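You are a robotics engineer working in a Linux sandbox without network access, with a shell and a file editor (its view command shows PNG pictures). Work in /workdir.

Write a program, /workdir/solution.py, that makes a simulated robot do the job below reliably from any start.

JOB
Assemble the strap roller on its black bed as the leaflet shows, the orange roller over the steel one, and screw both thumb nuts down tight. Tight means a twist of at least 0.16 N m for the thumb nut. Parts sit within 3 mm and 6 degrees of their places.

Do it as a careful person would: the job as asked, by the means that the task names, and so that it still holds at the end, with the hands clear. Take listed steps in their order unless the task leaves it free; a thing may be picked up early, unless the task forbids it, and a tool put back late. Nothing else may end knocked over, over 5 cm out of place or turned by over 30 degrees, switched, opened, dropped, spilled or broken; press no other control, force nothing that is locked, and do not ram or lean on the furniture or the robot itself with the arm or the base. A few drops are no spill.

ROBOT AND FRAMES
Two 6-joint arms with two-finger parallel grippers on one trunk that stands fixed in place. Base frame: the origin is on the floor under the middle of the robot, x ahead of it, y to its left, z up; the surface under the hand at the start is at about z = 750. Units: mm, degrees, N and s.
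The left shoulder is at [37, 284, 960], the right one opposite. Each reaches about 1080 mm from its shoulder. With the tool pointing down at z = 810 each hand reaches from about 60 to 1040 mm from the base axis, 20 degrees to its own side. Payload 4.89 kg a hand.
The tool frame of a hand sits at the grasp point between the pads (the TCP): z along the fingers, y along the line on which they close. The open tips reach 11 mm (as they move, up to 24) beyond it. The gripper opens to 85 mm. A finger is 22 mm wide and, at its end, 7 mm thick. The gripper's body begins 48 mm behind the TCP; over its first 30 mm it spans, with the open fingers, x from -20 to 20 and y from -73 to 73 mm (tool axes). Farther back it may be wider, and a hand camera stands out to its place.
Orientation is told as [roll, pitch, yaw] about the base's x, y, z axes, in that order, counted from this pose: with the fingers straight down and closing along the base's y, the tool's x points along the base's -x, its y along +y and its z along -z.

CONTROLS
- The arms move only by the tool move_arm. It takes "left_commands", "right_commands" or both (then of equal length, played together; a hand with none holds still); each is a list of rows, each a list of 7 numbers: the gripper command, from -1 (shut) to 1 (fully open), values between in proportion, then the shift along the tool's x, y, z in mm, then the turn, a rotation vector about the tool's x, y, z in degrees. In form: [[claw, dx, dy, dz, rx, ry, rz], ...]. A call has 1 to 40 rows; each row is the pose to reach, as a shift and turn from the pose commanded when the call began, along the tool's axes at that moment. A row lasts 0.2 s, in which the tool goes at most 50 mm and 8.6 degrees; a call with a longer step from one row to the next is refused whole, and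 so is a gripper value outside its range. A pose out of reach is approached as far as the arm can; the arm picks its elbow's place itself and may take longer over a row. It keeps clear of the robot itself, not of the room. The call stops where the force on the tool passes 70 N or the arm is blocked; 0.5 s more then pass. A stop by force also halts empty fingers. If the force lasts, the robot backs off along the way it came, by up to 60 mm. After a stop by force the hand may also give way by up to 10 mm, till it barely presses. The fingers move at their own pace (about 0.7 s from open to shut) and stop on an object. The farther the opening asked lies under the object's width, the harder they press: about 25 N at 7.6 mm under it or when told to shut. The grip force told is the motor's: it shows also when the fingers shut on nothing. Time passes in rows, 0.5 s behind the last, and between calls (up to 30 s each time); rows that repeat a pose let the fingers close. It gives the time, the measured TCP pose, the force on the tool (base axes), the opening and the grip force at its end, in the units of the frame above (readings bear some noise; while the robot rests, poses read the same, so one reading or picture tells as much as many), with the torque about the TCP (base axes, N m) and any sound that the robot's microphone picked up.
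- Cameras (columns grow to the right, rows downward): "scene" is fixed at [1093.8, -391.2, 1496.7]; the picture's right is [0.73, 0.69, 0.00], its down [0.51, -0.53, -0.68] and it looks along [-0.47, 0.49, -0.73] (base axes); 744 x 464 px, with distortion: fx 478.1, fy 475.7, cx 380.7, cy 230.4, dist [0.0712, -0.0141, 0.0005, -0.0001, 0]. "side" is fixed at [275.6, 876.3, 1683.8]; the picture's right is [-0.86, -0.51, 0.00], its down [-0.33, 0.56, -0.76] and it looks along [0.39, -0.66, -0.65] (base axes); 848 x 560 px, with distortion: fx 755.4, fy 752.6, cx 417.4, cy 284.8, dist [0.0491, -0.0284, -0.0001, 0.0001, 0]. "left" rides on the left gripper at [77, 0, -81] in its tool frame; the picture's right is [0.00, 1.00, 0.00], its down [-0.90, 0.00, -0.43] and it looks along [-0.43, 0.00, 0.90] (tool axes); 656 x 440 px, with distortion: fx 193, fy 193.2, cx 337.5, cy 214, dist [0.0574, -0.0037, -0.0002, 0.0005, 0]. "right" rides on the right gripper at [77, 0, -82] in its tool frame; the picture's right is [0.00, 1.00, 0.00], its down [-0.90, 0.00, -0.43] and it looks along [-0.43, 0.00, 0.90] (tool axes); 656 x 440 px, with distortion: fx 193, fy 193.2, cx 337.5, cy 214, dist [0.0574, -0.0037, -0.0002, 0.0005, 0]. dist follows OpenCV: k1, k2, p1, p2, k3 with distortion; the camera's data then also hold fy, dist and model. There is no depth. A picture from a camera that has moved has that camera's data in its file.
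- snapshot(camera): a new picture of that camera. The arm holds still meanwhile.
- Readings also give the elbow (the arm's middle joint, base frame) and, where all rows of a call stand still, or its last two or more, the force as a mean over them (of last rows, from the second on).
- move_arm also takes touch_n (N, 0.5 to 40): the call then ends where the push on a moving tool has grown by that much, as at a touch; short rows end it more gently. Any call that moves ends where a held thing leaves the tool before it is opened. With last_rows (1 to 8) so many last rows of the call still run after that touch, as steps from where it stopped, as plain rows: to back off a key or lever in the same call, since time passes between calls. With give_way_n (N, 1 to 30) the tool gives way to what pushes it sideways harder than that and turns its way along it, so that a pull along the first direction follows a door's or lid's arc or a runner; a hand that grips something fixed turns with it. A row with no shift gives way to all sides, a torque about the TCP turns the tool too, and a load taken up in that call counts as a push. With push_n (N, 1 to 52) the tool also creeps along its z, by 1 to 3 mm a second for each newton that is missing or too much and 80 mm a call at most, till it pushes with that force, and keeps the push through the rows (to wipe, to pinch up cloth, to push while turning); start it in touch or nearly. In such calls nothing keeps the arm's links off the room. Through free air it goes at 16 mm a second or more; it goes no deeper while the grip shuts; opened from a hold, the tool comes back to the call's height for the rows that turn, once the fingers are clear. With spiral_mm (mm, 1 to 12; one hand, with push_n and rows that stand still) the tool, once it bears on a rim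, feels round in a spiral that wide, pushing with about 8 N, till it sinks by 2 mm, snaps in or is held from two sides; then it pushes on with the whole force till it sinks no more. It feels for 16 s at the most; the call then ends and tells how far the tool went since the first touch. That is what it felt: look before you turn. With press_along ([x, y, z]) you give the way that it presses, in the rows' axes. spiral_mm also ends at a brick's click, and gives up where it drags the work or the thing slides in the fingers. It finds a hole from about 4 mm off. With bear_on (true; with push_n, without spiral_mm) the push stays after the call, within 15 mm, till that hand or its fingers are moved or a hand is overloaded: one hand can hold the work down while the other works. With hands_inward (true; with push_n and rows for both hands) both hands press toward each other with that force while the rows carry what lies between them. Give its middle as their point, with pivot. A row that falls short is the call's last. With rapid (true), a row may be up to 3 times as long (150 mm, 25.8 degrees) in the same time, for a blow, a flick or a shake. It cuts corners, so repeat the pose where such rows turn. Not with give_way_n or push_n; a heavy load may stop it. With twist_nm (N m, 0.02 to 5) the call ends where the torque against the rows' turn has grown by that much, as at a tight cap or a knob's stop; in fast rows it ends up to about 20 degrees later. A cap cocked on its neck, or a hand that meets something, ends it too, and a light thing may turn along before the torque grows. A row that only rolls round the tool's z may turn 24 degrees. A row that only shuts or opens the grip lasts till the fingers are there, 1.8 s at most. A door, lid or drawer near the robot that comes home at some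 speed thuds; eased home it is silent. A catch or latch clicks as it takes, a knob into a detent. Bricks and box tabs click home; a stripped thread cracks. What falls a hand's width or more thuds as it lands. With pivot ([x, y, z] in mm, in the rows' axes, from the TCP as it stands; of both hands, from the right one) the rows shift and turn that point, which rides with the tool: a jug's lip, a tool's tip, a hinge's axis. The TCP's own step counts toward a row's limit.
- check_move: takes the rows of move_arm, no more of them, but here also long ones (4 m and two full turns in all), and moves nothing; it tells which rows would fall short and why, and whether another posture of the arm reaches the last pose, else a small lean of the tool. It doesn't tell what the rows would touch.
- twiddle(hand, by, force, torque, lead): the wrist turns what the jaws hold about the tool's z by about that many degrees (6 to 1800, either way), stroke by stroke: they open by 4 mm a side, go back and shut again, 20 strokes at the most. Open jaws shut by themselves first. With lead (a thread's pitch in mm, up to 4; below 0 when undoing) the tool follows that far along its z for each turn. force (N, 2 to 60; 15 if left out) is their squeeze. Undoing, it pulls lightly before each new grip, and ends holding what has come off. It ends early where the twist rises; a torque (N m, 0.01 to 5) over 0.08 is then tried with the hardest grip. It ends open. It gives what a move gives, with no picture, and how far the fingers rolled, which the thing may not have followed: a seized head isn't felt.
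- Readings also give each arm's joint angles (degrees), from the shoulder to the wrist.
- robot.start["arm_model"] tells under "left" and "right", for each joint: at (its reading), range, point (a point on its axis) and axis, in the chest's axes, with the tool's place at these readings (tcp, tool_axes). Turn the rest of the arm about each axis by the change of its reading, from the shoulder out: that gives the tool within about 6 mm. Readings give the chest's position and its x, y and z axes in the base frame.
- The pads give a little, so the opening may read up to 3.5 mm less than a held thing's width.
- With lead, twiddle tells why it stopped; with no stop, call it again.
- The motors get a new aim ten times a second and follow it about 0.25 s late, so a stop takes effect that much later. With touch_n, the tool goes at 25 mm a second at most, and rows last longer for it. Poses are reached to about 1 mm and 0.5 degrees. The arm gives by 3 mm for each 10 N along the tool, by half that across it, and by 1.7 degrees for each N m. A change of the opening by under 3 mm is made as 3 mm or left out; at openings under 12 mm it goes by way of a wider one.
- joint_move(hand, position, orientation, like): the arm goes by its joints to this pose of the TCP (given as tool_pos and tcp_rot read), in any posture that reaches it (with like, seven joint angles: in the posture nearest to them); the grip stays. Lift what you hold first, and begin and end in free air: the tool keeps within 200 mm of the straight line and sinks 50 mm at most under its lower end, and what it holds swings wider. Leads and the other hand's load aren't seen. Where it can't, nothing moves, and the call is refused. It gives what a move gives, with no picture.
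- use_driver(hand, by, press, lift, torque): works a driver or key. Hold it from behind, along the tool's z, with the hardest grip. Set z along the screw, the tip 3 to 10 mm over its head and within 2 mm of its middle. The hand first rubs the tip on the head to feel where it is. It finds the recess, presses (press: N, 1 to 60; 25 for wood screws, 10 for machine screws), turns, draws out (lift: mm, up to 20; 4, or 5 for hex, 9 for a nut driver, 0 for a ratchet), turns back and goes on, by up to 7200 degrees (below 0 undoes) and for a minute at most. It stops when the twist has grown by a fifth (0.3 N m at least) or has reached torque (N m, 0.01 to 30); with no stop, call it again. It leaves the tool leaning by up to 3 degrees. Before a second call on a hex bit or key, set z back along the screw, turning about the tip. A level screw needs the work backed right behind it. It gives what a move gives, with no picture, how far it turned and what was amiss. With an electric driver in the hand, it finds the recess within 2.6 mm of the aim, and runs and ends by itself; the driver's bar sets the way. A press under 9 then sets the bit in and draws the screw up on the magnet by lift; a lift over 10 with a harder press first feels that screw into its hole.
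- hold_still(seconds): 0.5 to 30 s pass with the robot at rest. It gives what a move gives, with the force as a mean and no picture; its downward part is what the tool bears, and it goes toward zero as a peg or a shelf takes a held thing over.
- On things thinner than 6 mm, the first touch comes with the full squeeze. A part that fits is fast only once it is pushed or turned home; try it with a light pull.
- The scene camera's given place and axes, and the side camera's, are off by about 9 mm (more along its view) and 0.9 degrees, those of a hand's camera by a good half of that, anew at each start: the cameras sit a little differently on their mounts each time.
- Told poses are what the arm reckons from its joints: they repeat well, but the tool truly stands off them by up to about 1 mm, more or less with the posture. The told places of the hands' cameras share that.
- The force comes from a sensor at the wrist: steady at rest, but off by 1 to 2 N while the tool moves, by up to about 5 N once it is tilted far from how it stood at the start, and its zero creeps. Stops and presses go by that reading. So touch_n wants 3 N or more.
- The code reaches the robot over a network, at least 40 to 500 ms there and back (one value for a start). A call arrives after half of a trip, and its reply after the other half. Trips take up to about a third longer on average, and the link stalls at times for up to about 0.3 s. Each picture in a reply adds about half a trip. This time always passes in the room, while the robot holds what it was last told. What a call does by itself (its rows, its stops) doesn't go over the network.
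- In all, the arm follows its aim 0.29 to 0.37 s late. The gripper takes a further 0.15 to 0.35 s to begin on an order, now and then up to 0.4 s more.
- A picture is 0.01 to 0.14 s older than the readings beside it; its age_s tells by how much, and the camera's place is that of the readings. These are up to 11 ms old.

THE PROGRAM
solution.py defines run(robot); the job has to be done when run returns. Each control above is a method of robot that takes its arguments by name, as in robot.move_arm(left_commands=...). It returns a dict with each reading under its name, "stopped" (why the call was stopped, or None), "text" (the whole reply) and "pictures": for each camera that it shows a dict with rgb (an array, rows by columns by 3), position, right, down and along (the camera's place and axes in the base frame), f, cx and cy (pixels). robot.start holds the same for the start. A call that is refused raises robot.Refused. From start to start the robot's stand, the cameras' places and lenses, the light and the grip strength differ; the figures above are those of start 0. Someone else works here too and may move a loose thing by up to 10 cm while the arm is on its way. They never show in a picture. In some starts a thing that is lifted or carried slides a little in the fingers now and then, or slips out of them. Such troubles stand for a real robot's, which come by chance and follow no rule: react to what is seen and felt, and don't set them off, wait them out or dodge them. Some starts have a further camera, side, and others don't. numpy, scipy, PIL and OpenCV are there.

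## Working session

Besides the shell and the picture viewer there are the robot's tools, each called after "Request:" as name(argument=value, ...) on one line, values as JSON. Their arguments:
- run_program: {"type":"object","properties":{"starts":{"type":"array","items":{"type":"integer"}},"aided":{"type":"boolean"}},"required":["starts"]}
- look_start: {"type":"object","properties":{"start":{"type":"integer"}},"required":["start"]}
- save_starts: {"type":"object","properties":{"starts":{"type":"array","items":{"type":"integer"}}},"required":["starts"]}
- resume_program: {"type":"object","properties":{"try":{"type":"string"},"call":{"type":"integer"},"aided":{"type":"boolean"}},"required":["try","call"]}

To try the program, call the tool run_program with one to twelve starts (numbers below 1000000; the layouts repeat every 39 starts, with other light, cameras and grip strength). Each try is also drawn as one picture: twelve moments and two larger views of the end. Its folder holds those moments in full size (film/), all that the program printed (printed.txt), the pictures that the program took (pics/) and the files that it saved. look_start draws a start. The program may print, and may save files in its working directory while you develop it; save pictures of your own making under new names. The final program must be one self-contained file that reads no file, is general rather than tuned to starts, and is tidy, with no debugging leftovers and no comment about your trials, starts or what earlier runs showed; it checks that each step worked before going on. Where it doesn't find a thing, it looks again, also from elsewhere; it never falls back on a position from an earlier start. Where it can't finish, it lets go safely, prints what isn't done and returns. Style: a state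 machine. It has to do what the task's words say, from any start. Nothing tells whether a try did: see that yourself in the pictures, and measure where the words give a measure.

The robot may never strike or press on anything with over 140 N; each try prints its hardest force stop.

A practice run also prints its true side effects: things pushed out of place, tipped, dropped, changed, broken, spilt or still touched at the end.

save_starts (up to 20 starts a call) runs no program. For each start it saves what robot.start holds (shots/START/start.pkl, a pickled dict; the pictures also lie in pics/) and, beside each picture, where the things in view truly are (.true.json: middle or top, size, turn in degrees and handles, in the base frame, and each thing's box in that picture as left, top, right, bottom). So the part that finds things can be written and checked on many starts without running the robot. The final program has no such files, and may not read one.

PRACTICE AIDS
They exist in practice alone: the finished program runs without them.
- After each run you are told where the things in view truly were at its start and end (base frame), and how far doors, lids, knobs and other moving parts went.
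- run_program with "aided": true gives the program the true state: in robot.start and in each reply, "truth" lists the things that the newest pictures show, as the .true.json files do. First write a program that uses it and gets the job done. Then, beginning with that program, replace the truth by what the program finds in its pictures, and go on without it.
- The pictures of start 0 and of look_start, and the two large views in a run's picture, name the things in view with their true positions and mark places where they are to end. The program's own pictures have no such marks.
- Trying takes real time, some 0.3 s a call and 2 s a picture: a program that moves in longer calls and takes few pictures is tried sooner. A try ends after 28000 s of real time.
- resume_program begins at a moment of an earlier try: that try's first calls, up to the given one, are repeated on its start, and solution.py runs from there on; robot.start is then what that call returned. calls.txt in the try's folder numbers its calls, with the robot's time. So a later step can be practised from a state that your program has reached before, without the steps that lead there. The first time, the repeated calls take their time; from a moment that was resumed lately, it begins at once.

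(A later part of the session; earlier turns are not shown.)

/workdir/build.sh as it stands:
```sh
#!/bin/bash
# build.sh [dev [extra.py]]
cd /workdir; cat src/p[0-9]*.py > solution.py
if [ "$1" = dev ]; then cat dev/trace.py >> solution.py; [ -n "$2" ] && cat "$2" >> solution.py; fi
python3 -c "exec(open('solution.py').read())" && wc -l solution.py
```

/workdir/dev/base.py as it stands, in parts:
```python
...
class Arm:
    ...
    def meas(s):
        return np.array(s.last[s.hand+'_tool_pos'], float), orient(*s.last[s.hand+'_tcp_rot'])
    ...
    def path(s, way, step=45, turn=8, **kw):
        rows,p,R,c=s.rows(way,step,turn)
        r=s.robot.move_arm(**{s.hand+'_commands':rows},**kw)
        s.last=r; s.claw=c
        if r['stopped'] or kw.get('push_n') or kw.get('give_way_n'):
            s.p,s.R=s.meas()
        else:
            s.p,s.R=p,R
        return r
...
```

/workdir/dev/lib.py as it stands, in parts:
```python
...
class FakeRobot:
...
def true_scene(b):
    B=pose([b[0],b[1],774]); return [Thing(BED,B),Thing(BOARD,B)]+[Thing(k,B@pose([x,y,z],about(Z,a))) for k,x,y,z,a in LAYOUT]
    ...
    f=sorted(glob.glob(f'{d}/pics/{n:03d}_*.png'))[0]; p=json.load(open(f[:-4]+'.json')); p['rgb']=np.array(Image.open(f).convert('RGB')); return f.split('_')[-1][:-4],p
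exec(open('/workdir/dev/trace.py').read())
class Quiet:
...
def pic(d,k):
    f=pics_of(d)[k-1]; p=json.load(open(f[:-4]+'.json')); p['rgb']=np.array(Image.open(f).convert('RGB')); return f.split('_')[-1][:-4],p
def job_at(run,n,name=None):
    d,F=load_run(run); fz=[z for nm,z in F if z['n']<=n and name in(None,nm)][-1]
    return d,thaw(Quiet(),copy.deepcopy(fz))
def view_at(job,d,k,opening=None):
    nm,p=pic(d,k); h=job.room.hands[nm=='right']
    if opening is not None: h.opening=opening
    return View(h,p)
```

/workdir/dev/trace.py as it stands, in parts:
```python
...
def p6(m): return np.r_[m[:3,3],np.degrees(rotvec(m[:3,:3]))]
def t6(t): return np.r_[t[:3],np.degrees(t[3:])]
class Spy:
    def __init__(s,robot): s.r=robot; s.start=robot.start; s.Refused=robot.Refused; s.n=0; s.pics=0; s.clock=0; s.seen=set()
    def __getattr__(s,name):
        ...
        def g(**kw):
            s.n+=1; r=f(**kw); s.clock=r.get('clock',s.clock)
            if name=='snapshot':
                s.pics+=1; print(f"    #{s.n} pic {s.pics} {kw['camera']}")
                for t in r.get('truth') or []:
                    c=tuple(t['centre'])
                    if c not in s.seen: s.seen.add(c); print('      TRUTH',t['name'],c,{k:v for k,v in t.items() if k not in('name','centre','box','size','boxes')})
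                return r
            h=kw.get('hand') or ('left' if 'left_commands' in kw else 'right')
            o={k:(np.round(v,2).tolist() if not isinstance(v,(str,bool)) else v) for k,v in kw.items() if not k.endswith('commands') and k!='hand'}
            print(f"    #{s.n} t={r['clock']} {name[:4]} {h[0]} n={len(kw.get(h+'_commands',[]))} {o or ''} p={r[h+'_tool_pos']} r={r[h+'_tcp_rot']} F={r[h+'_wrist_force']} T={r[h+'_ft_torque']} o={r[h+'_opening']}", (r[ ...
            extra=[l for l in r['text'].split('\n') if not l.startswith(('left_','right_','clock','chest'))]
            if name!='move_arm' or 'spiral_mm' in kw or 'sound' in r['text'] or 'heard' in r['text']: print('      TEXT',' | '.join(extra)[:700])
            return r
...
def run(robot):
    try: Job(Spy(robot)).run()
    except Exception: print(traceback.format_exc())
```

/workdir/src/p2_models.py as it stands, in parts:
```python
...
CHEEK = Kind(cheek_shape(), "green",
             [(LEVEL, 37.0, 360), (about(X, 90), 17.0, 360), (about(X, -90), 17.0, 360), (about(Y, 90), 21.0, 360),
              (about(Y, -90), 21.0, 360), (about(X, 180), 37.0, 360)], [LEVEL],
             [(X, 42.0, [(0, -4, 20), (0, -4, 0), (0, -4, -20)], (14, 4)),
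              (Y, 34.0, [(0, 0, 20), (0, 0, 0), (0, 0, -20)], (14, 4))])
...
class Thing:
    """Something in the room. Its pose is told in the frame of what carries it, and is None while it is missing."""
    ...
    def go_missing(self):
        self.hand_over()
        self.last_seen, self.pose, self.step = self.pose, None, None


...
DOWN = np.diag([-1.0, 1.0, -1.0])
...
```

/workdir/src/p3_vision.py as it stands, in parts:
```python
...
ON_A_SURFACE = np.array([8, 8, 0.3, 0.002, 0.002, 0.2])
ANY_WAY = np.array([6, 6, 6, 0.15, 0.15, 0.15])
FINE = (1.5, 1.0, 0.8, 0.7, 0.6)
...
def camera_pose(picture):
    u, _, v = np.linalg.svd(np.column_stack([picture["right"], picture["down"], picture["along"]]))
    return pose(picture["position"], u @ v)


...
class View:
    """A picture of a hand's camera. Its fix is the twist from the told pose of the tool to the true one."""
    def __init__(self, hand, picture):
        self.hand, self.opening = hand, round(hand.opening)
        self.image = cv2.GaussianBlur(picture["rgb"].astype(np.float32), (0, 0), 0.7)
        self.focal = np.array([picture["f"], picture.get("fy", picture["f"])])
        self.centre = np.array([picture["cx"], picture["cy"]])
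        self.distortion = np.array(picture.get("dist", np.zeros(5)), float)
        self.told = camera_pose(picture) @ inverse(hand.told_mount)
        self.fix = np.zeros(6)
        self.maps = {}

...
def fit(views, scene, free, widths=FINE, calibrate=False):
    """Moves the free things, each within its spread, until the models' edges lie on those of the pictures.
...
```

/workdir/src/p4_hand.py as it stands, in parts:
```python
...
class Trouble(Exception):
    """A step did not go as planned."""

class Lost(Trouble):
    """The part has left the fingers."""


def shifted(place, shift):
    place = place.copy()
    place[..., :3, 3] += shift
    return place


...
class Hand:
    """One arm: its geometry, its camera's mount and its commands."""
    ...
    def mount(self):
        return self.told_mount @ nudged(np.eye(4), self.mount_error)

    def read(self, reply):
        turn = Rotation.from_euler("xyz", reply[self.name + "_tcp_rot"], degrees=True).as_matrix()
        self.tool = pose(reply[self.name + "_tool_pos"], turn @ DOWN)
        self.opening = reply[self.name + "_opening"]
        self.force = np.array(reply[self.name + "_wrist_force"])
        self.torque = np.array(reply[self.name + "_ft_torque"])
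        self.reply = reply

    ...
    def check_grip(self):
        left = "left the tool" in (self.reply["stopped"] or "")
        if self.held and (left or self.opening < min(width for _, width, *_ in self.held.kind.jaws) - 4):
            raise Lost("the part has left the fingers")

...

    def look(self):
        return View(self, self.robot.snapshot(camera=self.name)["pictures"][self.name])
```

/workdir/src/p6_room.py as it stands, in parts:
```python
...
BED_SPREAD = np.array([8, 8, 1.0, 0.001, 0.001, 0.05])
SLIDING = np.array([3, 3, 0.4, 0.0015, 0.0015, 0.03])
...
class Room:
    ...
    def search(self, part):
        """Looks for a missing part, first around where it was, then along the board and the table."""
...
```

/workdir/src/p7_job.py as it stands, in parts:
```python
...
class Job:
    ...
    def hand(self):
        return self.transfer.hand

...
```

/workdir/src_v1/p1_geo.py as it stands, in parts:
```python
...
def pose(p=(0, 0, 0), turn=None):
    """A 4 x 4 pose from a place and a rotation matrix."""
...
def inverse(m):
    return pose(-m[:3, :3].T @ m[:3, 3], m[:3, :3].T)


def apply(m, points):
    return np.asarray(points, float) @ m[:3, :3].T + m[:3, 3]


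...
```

View /workdir/v/a.png

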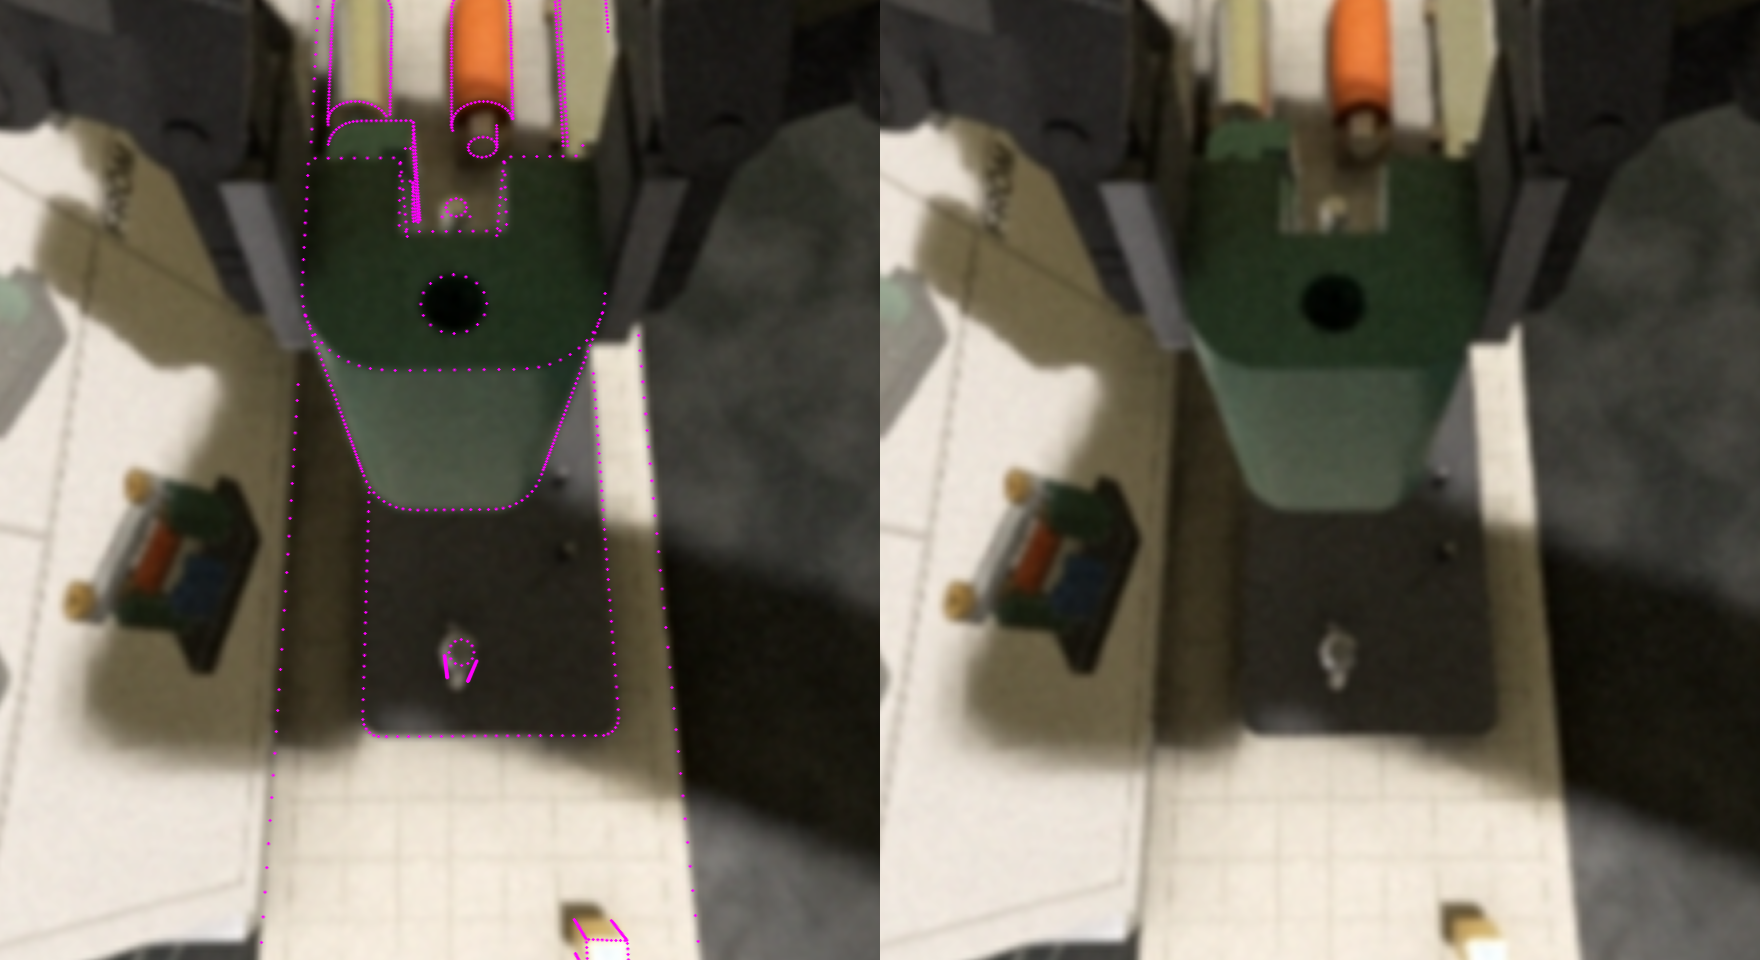

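```bash
cd /workdir; sed -n '/== choose/,/== carry/p' runs/008_start18/printed.txt | head -24 | cut -c1-220; cat > dev/t9.py <<'E'
exec(open('/workdir/dev/lib.py').read())
best_pose=_best
d,job=job_at(8,39,'carry'); rm=job.room; h=rm.hands[0]
m8=h.mount_error.copy(); m63=np.array([0.65,-3.33,-1.98,*np.radians([-.07,.47,.36])])
held=job.part; P0=held.pose.copy(); print('in hand as thought',p6(P0))
for k in (15,16,17):
    nm,p=pic(d,k); print(k,p.get('age_s'),p6(view_at(job,d,k).told))
for m in (m8,m63):
    h.mount_error=m
    v=view_at(job,d,15,58); t=Thing(CHEEK,pose([805,205,811]))
    for sp in (ON_A_SURFACE*[1,1,.1,1,1,1],ANY_WAY):
        print('pre',best_pose(t,[t.pose],[v],[t],sp)[0],p6(best_pose(t,[t.pose],[v],[t],sp)[1]))
    for k in (16,17):
        v=view_at(job,d,k,42); held.pose=P0
        e,pl=best_pose(held,[P0],[v],[held],ANY_WAY); print('  held',e,p6(pl),'true-told bed:')
        held.pose=pl; rm.bed.pose=pose([760,55,774])
        for sp in (SLIDING,ANY_WAY): e,pl=best_pose(rm.bed,[rm.bed.pose],[v],rm.things,sp); print('     ',e,p6(pl),apply(pl,[12,61,144]))
        rm.board.pose=pose([760,55,774]); e,pl=best_pose(rm.board,[rm.board.pose],[v],rm.things,ANY_WAY); print('      board',e,p6(pl))
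E
python3 dev/t9.py
```

```text
== choose [] #32 t=60.0
  PLAN left cheek left w42.0 cost 2.2 lean 7 7 seat=True target [772.65 108.57 835.98  -0.04   0.14  -0.05] 0.4s
== approach [left cheek] #32 t=60.0
    #33 t=77.5 move r n=12  p=[429.7, -379.9, 1099.6] r=[0.1, 0.0, -0.2] F=[0.2, 0.2, 0.3] T=[-0.01, 0.04, -0.02] o=85.1 
    #34 t=81.4 move l n=16  p=[805.8, 191.1, 904.3] r=[-0.1, 7.3, -90.2] F=[-0.7, -0.4, 0.2] T=[0.05, -0.1, 0.0] o=58.4 
    #35 pic 15 left
      best cheek of 1 ev=0.64 [805.94 204.32 811.74  -0.09   0.08  -0.2 ] d=[ 0.26 -0.17  0.03  0.01 -0.01  0.13]
== grasp [left cheek] #35 t=81.4
    #36 t=82.5 move l n=1  p=[806.3, 191.1, 904.4] r=[-0.1, 7.3, -90.1] F=[-0.6, -0.3, 0.1] T=[0.04, -0.08, 0.0] o=58.4 
    #37 t=86.0 move l n=14 {'touch_n': 5.0} p=[806.3, 198.1, 849.9] r=[-0.1, 7.3, -90.1] F=[0.4, -0.5, -0.1] T=[0.07, 0.05, 0.02] o=58.4 
    #38 t=88.4 move l n=2  p=[806.1, 197.9, 849.9] r=[-0.2, 7.3, -90.1] F=[-0.1, -0.3, 0.2] T=[0.05, -0.01, 0.02] o=41.9 
    #39 t=89.9 move l n=4  p=[806.1, 198.0, 874.7] r=[-0.2, 7.3, -90.1] F=[-0.7, -0.3, -3.1] T=[0.05, -0.09, -0.02] o=41.9 
== carry [left cheek] #39 t=89.9
in hand as thought [  1.52   0.    38.67 123.28 123.52   7.83]
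15 0.038 [ 807.45  189.74  904.5  -123.62 -123.24   -7.72]
16 0.035 [ 774.97   61.29 1010.44 -123.56 -123.26   -7.59]
17 0.044 [ 775.13   59.49 1008.43 -123.57 -123.24   -7.58]
pre 0.6087437518564485 [806.01 204.07 811.    -0.01  -0.01  -0.18]
pre 0.6413282842612891 [805.6  206.99 812.99   3.61   0.56  -0.16]
  held 0.6559281603129208 [  3.28  -0.76  37.56 123.37 123.06   7.59] true-told bed:
      0.7254981505275129 [760.44  54.43 774.1    0.01   0.01   0.02] [772.43 115.4  918.12]
      0.7177487880620123 [760.38  54.79 774.19   0.68   0.14  -0.14] [772.89 114.05 918.87]
      board 0.8033003362724715 [761.23  53.41 777.49  -0.11  -0.32  -0.08]
  held 0.6699479769636251 [  3.03  -0.73  38.01 123.38 123.21   7.48] true-told bed:
      0.7115223443361993 [760.21  54.46 774.12   0.01   0.    -0.02] [772.24 115.43 918.13]
      0.7166709953992121 [760.38  54.5  775.13   0.02  -0.06   0.01] [772.21 115.44 919.17]
      board 0.8026923951663597 [760.92  53.53 777.21  -0.2   -0.22  -0.05]
pre 0.6091527611666367 [806.14 205.18 811.    -0.01  -0.01  -0.18]
pre 0.6412135144020205 [805.7  207.82 812.49   3.42   0.65  -0.28]
  held 0.6550455580811033 [  4.16  -0.62  38.2  123.29 123.06   7.62] true-told bed:
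      0.7220258736197506 [760.73  55.18 774.05   0.01  -0.     0.01] [772.71 116.16 918.07]
      0.7277761488335519 [760.66  55.49 773.81   0.54   0.1   -0.06] [772.96 115.11 918.36]
      board 0.8019924627324766 [761.42  54.06 777.06  -0.12  -0.44  -0.08]
  held 0.6708559653318266 [  3.93  -0.58  38.59 123.38 123.09   7.52] true-told bed:
      0.7143072114514132 [760.5   55.22 774.06   0.    -0.     0.04] [772.45 116.22 918.07]
      0.7144760868798574 [760.55  55.34 774.29   0.19  -0.05  -0.02] [772.45 115.85 918.51]
      board 0.8036323697495895 [761.15  54.12 776.79  -0.16  -0.32  -0.04]
```

```bash
cd /workdir; cat > dev/t9.py <<'E'
exec(open('/workdir/dev/lib.py').read())
import re
st=pickle.load(open('/workdir/shots/18/start.pkl','rb')); R=FakeRobot(st); H={n:Hand(R,n) for n in('left','right')}
for n in H: print(n,p6(H[n].told_mount),st[n+'_tool_pos'],st[n+'_tcp_rot'],{k:v for k,v in st['pictures'][n].items() if k!='rgb'})
d,job=job_at(8,39,'carry'); print([p6(h.told_mount) for h in job.room.hands])
last={}
for l in open(d+'/printed.txt'):
    m=re.search(r'move (\w) .*p=(\[.*?\]) r=(\[.*?\])',l)
    if m: last[m[1]]=pose(eval(m[2]),Rotation.from_euler('xyz',eval(m[3]),degrees=True).as_matrix()@DOWN),m[3]
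    m=re.search(r'pic (\d+) (\w+)',l)
    if m:
        nm,p=pic(d,int(m[1])); T,r=last[m[2][0]]; print(m[1],nm,p6(inverse(T)@camera_pose(p)),T[:3,3],r)
E
python3 dev/t9.py
```

```text
left [ 76.8   -1.4  -82.7  -19.97 -19.96  88.38] [523.7, 200.5, 1028.7] [0.0, 0.0, 0.0] {'position': array([ 446.9,  199.1, 1111.4]), 'right': array([-0.,  1.,  0.]), 'down': array([0.9 , 0.  , 0.43]), 'along': array([ 0.43,  0.  , -0.9 ]), 'f': 193.0, 'cx': 337.5, 'cy': 214.0, 'fy': 193.2, 'dist': array([ 0.06, -0.  , -0.  ,  0.  ,  0.  ]), 'model': 'radial', 'age_s': 0.035}
right [ 76.     0.2  -81.2  -19.93 -19.95  88.43] [534.3, -286.6, 1094.1] [0.0, 0.0, 0.0] {'position': array([ 458.3, -286.4, 1175.3]), 'right': array([ 0.,  1., -0.]), 'down': array([ 0.9 , -0.  ,  0.43]), 'along': array([ 0.43, -0.  , -0.9 ]), 'f': 193.0, 'cx': 337.5, 'cy': 214.0, 'fy': 193.2, 'dist': array([ 0.06, -0.  , -0.  ,  0.  ,  0.  ]), 'model': 'radial', 'age_s': 0.051}
[array([ 76.8 ,  -1.4 , -82.7 , -19.97, -19.96,  88.38]), array([ 76.  ,   0.2 , -81.2 , -19.93, -19.95,  88.43])]
1 left [ 76.75  -1.47 -82.92 -19.98 -19.97  88.43] [ 600.1   79.7 1043.8] [0.0, -15.2, 0.2]
2 left [ 76.38  -1.39 -82.6  -19.99 -20.01  88.43] [704.1  52.2 950.3] [0.1, -25.1, 0.2]
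3 left [ 78.56  -0.26 -82.54 -20.   -19.96  88.36] [764.   53.4 965. ] [0.0, -0.1, 90.1]
4 left [ 76.67  -1.29 -82.83 -20.01 -19.96  88.41] [784.4  53.4 961.4] [-0.2, 8.0, 0.0]
5 left [ 75.3    0.17 -82.9  -19.92 -20.02  88.34] [759.7  51.7 963.5] [0.0, 0.0, -90.1]
6 right [ 76.54  -0.02 -80.86 -20.   -19.96  88.4 ] [697.8  54.6 951.7] [-0.1, -24.8, -0.1]
7 right [ 76.86  -0.72 -80.94 -20.06 -20.01  88.42] [760.7  57.5 957.5] [0.1, -0.1, 90.1]
8 right [ 76.22   0.2  -81.28 -19.91 -19.94  88.38] [776.3  48.7 957.4] [2.1, 4.7, 0.1]
9 right [ 76.84   0.87 -81.47 -19.92 -20.09  88.47] [759.9  50.4 958.3] [0.0, 0.1, -90.1]
10 left [ 76.52  -1.29 -82.7  -19.95 -20.03  88.42] [750.3 191.7 937.5] [-1.1, -3.7, 0.0]
11 left [ 76.76  -1.47 -82.93 -19.92 -19.94  88.47] [754.2  63.4 956.4] [0.0, -0.1, 0.1]
12 right [ 76.1    0.3  -80.81 -19.95 -19.97  88.45] [744.3 -65.9 950.4] [1.9, -3.2, -0.2]
13 right [ 76.14   0.21 -81.07 -19.97 -19.98  88.48] [ 767.3 -186.1  914.1] [0.1, 0.1, -0.1]
14 right [ 76.54  -0.03 -81.17 -19.98 -19.94  88.36] [ 767.5 -310.6  913.2] [0.1, 0.1, -0.2]
15 left [ 75.47   0.33 -83.08 -19.91 -20.    88.35] [805.8 191.1 904.3] [-0.1, 7.3, -90.2]
16 left [ 75.68   0.2  -83.16 -19.95 -20.02  88.42] [ 773.5   62.5 1010.1] [-0.2, 7.3, -90.1]
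17 left [ 75.64   0.1  -82.86 -19.94 -20.03  88.43] [ 773.8   60.7 1008.4] [-0.2, 7.3, -90.1]
18 left [ 75.72   0.3  -82.65 -19.95 -20.02  88.44] [ 773.1   60.8 1008.9] [-0.2, 7.3, -90.1]
19 left [ 75.74   0.3  -82.85 -19.96 -20.02  88.42] [ 773.1   61.  1008.4] [-0.2, 7.3, -90.1]
```

```bash
cd /workdir; python3 - <<'E'
def sub(p,pairs):
    s=open(p).read()
    for a,b in pairs:
        assert s.count(a)==1,(p,a,s.count(a))
        s=s.replace(a,b)
    open(p,'w').write(s)
sub('src/p3_vision.py',[("""        self.told = camera_pose(picture) @ inverse(hand.told_mount)
        self.fix = np.zeros(6)
""","""        self.told, self.fix = hand.tool, np.zeros(6)
""")])
sub('src/p4_hand.py',[("""        return View(self, self.robot.snapshot(camera=self.name)["pictures"][self.name])""",
"""        self.read(self.robot.snapshot(camera=self.name))
        return View(self, self.reply["pictures"][self.name])""")])
sub('dev/trace.py',[("""s.pics+=1; print(f"    #{s.n} pic {s.pics} {kw['camera']}")""","""s.pics+=1; h=kw['camera']; print(f"    #{s.n} pic {s.pics} {h}",r.get(h+'_tool_pos'))
                s.shots.append({k:v for k,v in r.items() if k not in('pictures','text')}); pickle.dump(s.shots,open('shots.pkl','wb'))"""),("s.seen=set()","s.seen=set(); s.shots=[]")])
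sub('dev/lib.py',[("    if opening is not None: h.opening=opening\n","    h.read(pickle.load(open(d+'/shots.pkl','rb'))[k-1])\n"),("def view_at(job,d,k,opening=None)","def view_at(job,d,k)")])
E
cat > dev/t8.py <<'E'
exec(open('/workdir/dev/lib.py').read())
R=FakeRobot(pickle.load(open('/workdir/shots/18/start.pkl','rb'))); H={n:Hand(R,n) for n in('left','right')}
shots=pickle.load(open('/workdir/runs/005_start18/shots.pkl','rb')); P,T,mount,fix=pickle.load(open('/workdir/dev/meas.pkl','rb'))
OFF={'left':np.array([.3,-1.4,0]),'right':np.array([.7,.2,0])}
def mk(n,p):
    h=H[n]; tm=h.told_mount.copy(); tm[:3,3]-=DOWN@OFF[n]
    h.tool=shifted(camera_pose(p),-OFF[n])@inverse(tm); return View(h,p)
d7=glob.glob('/workdir/runs/007*')[0]; d8=glob.glob('/workdir/runs/008*')[0]
for name,PP in (('63',[(s[0],s[2]) for s in shots]),('r7 8',[pic(d7,k) for k in range(2,10)]),('r7',[pic(d7,k) for k in range(2,15)]),('r8',[pic(d8,k) for k in range(2,15)])):
    for n in H: H[n].mount_error=mount[n]
    V=[mk(n,p) for n,p in PP]; S=true_scene((760,55))
    free={S[0]:BED_SPREAD,S[1]:BED_SPREAD}
    if len(PP)>8: free.update({t:ON_A_SURFACE for t in S[2:]})
    fit(V,S,free,(2.5,2)+FINE*2,calibrate=True)
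    print(name,[t6(h.mount_error) for h in H.values()],p6(S[0].pose),p6(S[1].pose))
    for n in H: print('   ',n,'fix mean',t6(np.mean([v.fix for v in V if v.hand is H[n]],0)),'sd',t6(np.std([v.fix for v in V if v.hand is H[n]],0)))
E
python3 dev/t8.py; ./build.sh dev
```

```text
63 [array([ 1.36, -3.25, -2.23, -0.04,  0.45,  0.38]), array([-2.57, -3.37, -8.57, -0.41,  0.65,  0.02])] [760.08  55.19 774.38  -0.07   0.09  -0.05] [760.12  55.11 773.89   0.04  -0.06  -0.02]
    left fix mean [-0.05 -0.34 -0.08 -0.01  0.02  0.  ] sd [0.4  0.23 0.19 0.03 0.05 0.03]
    right fix mean [ 0.04  0.24  0.03  0.02 -0.    0.  ] sd [0.23 0.24 0.21 0.07 0.05 0.05]
r7 8 [array([ 1.11, -2.93, -1.94, -0.07,  0.51,  0.42]), array([-2.55, -3.27, -8.88, -0.45,  0.66,  0.04])] [760.13  55.07 774.64   0.01   0.05  -0.08] [760.29  55.34 773.88   0.01  -0.01  -0.03]
    left fix mean [-0.09 -0.14 -0.05 -0.02 -0.01 -0.  ] sd [0.37 0.06 0.13 0.02 0.04 0.03]
    right fix mean [ 0.09  0.14  0.02  0.01 -0.04  0.  ] sd [0.2  0.22 0.12 0.02 0.03 0.02]
r7 [array([ 1.57, -2.81, -2.07, -0.04,  0.41,  0.42]), array([-2.31, -3.27, -8.9 , -0.43,  0.63,  0.03])] [760.03  55.16 774.62  -0.03   0.08  -0.03] [760.11  55.18 773.98   0.01  -0.04  -0.05]
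    left fix mean [-0.04 -0.16 -0.04 -0.02  0.01 -0.  ] sd [0.37 0.21 0.12 0.03 0.04 0.01]
    right fix mean [ 0.03  0.14  0.01  0.02 -0.02  0.  ] sd [0.21 0.17 0.08 0.04 0.03 0.02]
r8 [array([ 1.48, -2.88, -1.93, -0.05,  0.43,  0.41]), array([-2.23, -3.23, -8.91, -0.42,  0.62,  0.02])] [760.08  55.11 774.5   -0.03   0.06  -0.06] [760.1   55.05 773.93   0.01  -0.04  -0.05]
    left fix mean [ 0.01 -0.25 -0.03 -0.03  0.01 -0.  ] sd [0.29 0.21 0.15 0.04 0.06 0.01]
    right fix mean [-0.01  0.21  0.01  0.02 -0.01  0.  ] sd [0.22 0.17 0.13 0.05 0.02 0.02]
1615 solution.py
```

Request:
run_program(starts=[18], aided=true)

```text
start 18: the program ran to its end; ended at 4 s after 3 calls; force stops 0; side effects: none; picture: runs/009_start18/film.png
truly, at the start (base frame, mm): slotted cheek middle [805.0, 205.0, 811.0], turned 90.0 degrees; brass pressure pad middle [723.0, 205.0, 788.0], turned -90.0 degrees; slotted cheek middle [805.0, -77.0, 811.0], turned 0.0 degrees; brass pressure pad middle [723.0, -72.0, 788.0], turned -90.0 degrees; steel roller middle [817.0, -180.0, 793.0], turned -166.0 degrees; rubber roller middle [757.0, -180.0, 793.0], turned -166.0 degrees; bridge bar middle [705.0, -190.0, 788.0], turned -90.0 degrees; strap guide middle [730.0, -325.0, 797.0], turned 0.0 degrees; thumb nut middle [817.0, -275.0, 782.0], turned -90.0 degrees; thumb nut middle [817.0, -335.0, 782.0], turned -90.0 degrees; roller bed middle [760.0, 55.0, 846.0], turned -90.0 degrees; cream project board middle [858.0, -60.0, 774.0], turned -90.0 degrees; narrow cloth offcut middle [865.0, 271.0, 751.0], its own corners [[795.0, 325.0, 751.0], [849.0, 222.0, 752.0], [932.0, 251.0, 750.0], [934.0, 305.0, 762.0]], 100% lying open
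truly, at the end (base frame, mm): slotted cheek middle [805.0, 205.0, 811.0], turned 90.0 degrees; brass pressure pad middle [723.0, 205.0, 788.0], turned -90.0 degrees; slotted cheek middle [805.0, -77.0, 811.0], turned 0.0 degrees; brass pressure pad middle [723.0, -72.0, 788.0], turned -90.0 degrees; steel roller middle [817.0, -180.0, 793.0], turned -166.0 degrees; rubber roller middle [757.0, -180.0, 793.0], turned -166.0 degrees; bridge bar middle [705.0, -190.0, 788.0], turned -90.0 degrees; strap guide middle [730.0, -325.0, 797.0], turned 0.0 degrees; thumb nut middle [817.0, -275.0, 782.0], turned -90.0 degrees; thumb nut middle [817.0, -335.0, 782.0], turned -90.0 degrees; roller bed middle [760.0, 55.0, 846.0], turned -90.0 degrees; cream project board middle [858.0, -60.0, 774.0], turned -90.0 degrees; leaflet middle [937.0, -20.0, 932.0], turned -90.0 degrees; narrow cloth offcut middle [865.0, 271.0, 751.0], its own corners [[795.0, 325.0, 751.0], [849.0, 222.0, 752.0], [932.0, 251.0, 750.0], [934.0, 305.0, 762.0]], 100% lying open
0, 'foot_top_z': [774.0, 848.0]}
      TRUTH brass pressure pad (723.0, 205.0, 788.0) {'yaw': -90.0, 'tilt': 0, 'foot_top_z': [774.0, 802.0]}
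      TRUTH slotted cheek (805.0, -77.0, 811.0) {'yaw': 0.0, 'tilt': 0, 'foot_top_z': [774.0, 848.0]}
      TRUTH brass pressure pad (723.0, -72.0, 788.0) {'yaw': -90.0, 'tilt': 0, 'foot_top_z': [774.0, 802.0]}
      TRUTH steel roller (817.0, -180.0, 793.0) {'yaw': -166.0, 'tilt': 90, 'foot_top_z': [778.0, 808.0]}
      TRUTH rubber roller (757.0, -180.0, 793.0) {'yaw': -166.0, 'tilt': 90, 'foot_top_z': [778.0, 808.0]}
      TRUTH bridge bar (705.0, -190.0, 788.0) {'yaw': -90.0, 'tilt': 0, 'foot_top_z': [782.0, 794.0]}
      TRUTH strap guide (730.0, -325.0, 797.0) {'yaw': 0.0, 'tilt': 0, 'foot_top_z': [774.0, 821.0]}
      TRUTH thumb nut (817.0, -275.0, 782.0) {'yaw': -90.0, 'tilt': 0, 'foot_top_z': [774.0, 791.0]}
      TRUTH thumb nut (817.0, -335.0, 782.0) {'yaw': -90.0, 'tilt': 0, 'foot_top_z': [774.0, 791.0]}
      TRUTH roller bed (760.0, 55.0, 846.0) {'yaw': -90.0, 'tilt': 0, 'foot_top_z': [774.0, 918.0]}
      TRUTH cream project board (858.0, -60.0, 774.0) {'yaw': -90.0, 'tilt': 0, 'foot_top_z': [750.0, 799.0]}
      TRUTH leaflet (937.0, -20.0, 932.0) {'yaw': -90.0, 'tilt': 0, 'foot_top_z': [799.0, 1064.0]}
      TRUTH narrow cloth offcut (865.0, 271.0, 751.0) {'corners': [[934.0, 305.0, 762.0], [795.0, 325.0, 751.0], [825.0, 243.0, 750.0], [932.0, 251.0, 750.0]], 'top_z': 762.0, 'own_corners': [[795.0, 325.0, 751.0], [849.0, 222.0, 752.0], [932.0, 251.0, 750.0], [934.0, 305.0, 762.0]], 'lies_open': 1.0}
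Traceback (most recent call last):
  File "solution.py", line 1614, in run
    try: Job(Spy(robot)).run()
         ~~~~~~~~~~~~~~~~~~~^^
  File "solution.py", line 1331, in run
    state = state()
  File "solution.py", line 1595, in g
    try: r=f(self,*a)
           ~^^^^^^^^^
  File "solution.py", line 1382, in survey
    self.room.find_bed()
    ~~~~~~~~~~~~~~~~~~^^
  File "solution.py", line 1207, in find_bed
    score, place = self.bed_in(hand.look(), spots, np.arange(-spread, spread, 3))
                               ~~~~~~~~~^^
  File "solution.py", line 928, in look
    self.read(self.robot.snapshot(camera=self.name))
    ~~~~~~~~~^^^^^^^^^^^^^^^^^^^^^^^^^^^^^^^^^^^^^^^
  File "solution.py", line 811, in read
    turn = Rotation.from_euler("xyz", reply[self.name + "_tcp_rot"], degrees=True).as_matrix()
                                      ~~~~~^^^^^^^^^^^^^^^^^^^^^^^^
KeyError: 'left_tcp_rot'
```

```bash
cd /workdir; python3 - <<'E'
def sub(p,pairs):
    s=open(p).read()
    for a,b in pairs:
        assert s.count(a)==1,(p,a,s.count(a))
        s=s.replace(a,b)
    open(p,'w').write(s)
sub('src/p4_hand.py',[("""        self.read(self.robot.snapshot(camera=self.name))
        return View(self, self.reply["pictures"][self.name])""","""        self.rest()
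        return View(self, self.robot.snapshot(camera=self.name)["pictures"][self.name])"""),
("""    def look(self):""","""    def rest(self):
        self.read(self.robot.hold_still(seconds=0.5))
        self.check_grip()

    def look(self):"""),
("""            raise Lost("the part has left the fingers")""","""            self.held.go_missing()
            raise Trouble("the part has left the fingers")"""),
('''class Lost(Trouble):
    """The part has left the fingers."""


''','')])
sub('dev/trace.py',[("""{h}",r.get(h+'_tool_pos'))""","""{h}",s.last[h+'_tool_pos'],s.last[h+'_wrist_force'])"""),("for k,v in r.items() if k not in('pictures','text')","for k,v in s.last.items() if k not in('pictures','text')"),
("            h=kw.get('hand') or","            s.last=r\n            if name=='hold_still': return r\n            h=kw.get('hand') or"),
("if c not in s.seen: s.seen.add(c); print('      TRUTH',t['name'],c,{k:v for k,v in t.items() if k not in('name','centre','box','size','boxes')})","if c not in s.seen and s.pics>15 and 'yaw' in t: print('      TRUTH',t['name'],c,t.get('yaw'),t.get('tilt'))\n                    s.seen.add(c)"),
("    except Exception: print(traceback.format_exc())","    except Exception: print(traceback.format_exc()[-1500:])\n    print('.'*2500)")])
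E
./build.sh dev
```

```text
1620 solution.py
```

Request:
run_program(starts=[18], aided=true)

```text
start 18: the program ran to its end; ended at 226 s after 109 calls; force stops 0; side effects: sr cheek1 is still touched; picture: runs/010_start18/film.png
truly, at the start (base frame, mm): slotted cheek middle [805.0, 205.0, 811.0], turned 90.0 degrees; brass pressure pad middle [723.0, 205.0, 788.0], turned -90.0 degrees; slotted cheek middle [805.0, -77.0, 811.0], turned 0.0 degrees; brass pressure pad middle [723.0, -72.0, 788.0], turned -90.0 degrees; steel roller middle [817.0, -180.0, 793.0], turned -166.0 degrees; rubber roller middle [757.0, -180.0, 793.0], turned -166.0 degrees; bridge bar middle [705.0, -190.0, 788.0], turned -90.0 degrees; strap guide middle [730.0, -325.0, 797.0], turned 0.0 degrees; thumb nut middle [817.0, -275.0, 782.0], turned -90.0 degrees; thumb nut middle [817.0, -335.0, 782.0], turned -90.0 degrees; roller bed middle [760.0, 55.0, 846.0], turned -90.0 degrees; cream project board middle [858.0, -60.0, 774.0], turned -90.0 degrees; narrow cloth offcut middle [865.0, 271.0, 751.0], its own corners [[795.0, 325.0, 751.0], [849.0, 222.0, 752.0], [932.0, 251.0, 750.0], [934.0, 305.0, 762.0]], 100% lying open
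truly, at the end (base frame, mm): slotted cheek middle [772.0, 109.0, 836.0], turned 90.0 degrees; brass pressure pad middle [723.0, 205.0, 788.0], turned -90.0 degrees; slotted cheek middle [772.0, 1.0, 836.0], turned -90.0 degrees; brass pressure pad middle [723.0, -72.0, 788.0], turned -90.0 degrees; steel roller middle [817.0, -180.0, 793.0], turned -163.0 degrees; rubber roller middle [757.0, -180.0, 793.0], turned -163.0 degrees; bridge bar middle [705.0, -190.0, 788.0], turned -90.0 degrees; strap guide middle [730.0, -325.0, 798.0], turned 0.0 degrees; thumb nut middle [817.0, -275.0, 782.0], turned -90.0 degrees; thumb nut middle [817.0, -335.0, 782.0], turned -90.0 degrees; roller bed middle [760.0, 55.0, 846.0], turned -90.0 degrees; cream project board middle [858.0, -60.0, 774.0], turned -90.0 degrees; leaflet middle [937.0, -20.0, 932.0], turned -90.0 degrees; rumpled cloth scrap middle [1024.0, -87.0, 752.0], its own corners [[997.0, -41.0, 752.0], [944.0, -126.0, 751.0], [1077.0, -115.0, 751.0], [1066.0, -48.0, 752.0]], 100% lying open; long strap blank middle [1024.0, 103.0, 750.0], its own corners [[866.0, 60.0, 750.0], [881.0, 24.0, 750.0], [1182.0, 146.0, 750.0], [1168.0, 182.0, 750.0]], 100% lying open; long tape liner middle [1027.0, 104.0, 751.0], its own corners [[882.0, 54.0, 751.0], [888.0, 39.0, 751.0], [1173.0, 154.0, 751.0], [1167.0, 170.0, 751.0]], 100% lying open
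................................................................................................................................................................................................................................................................................................................................................................................................................................................................................................................................................................................................................................................................................................................................................................................................................................................................................................................................................................................................................................................................................................................................................................................................................................................................................................................................................................................................................................................................................................................................................................................................................................................................................................................................................................................................................................................................................................................................................................................................................................................................................................................................................................................................................................................................................................................................................................................................................................................................................................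...................................................................................................
```

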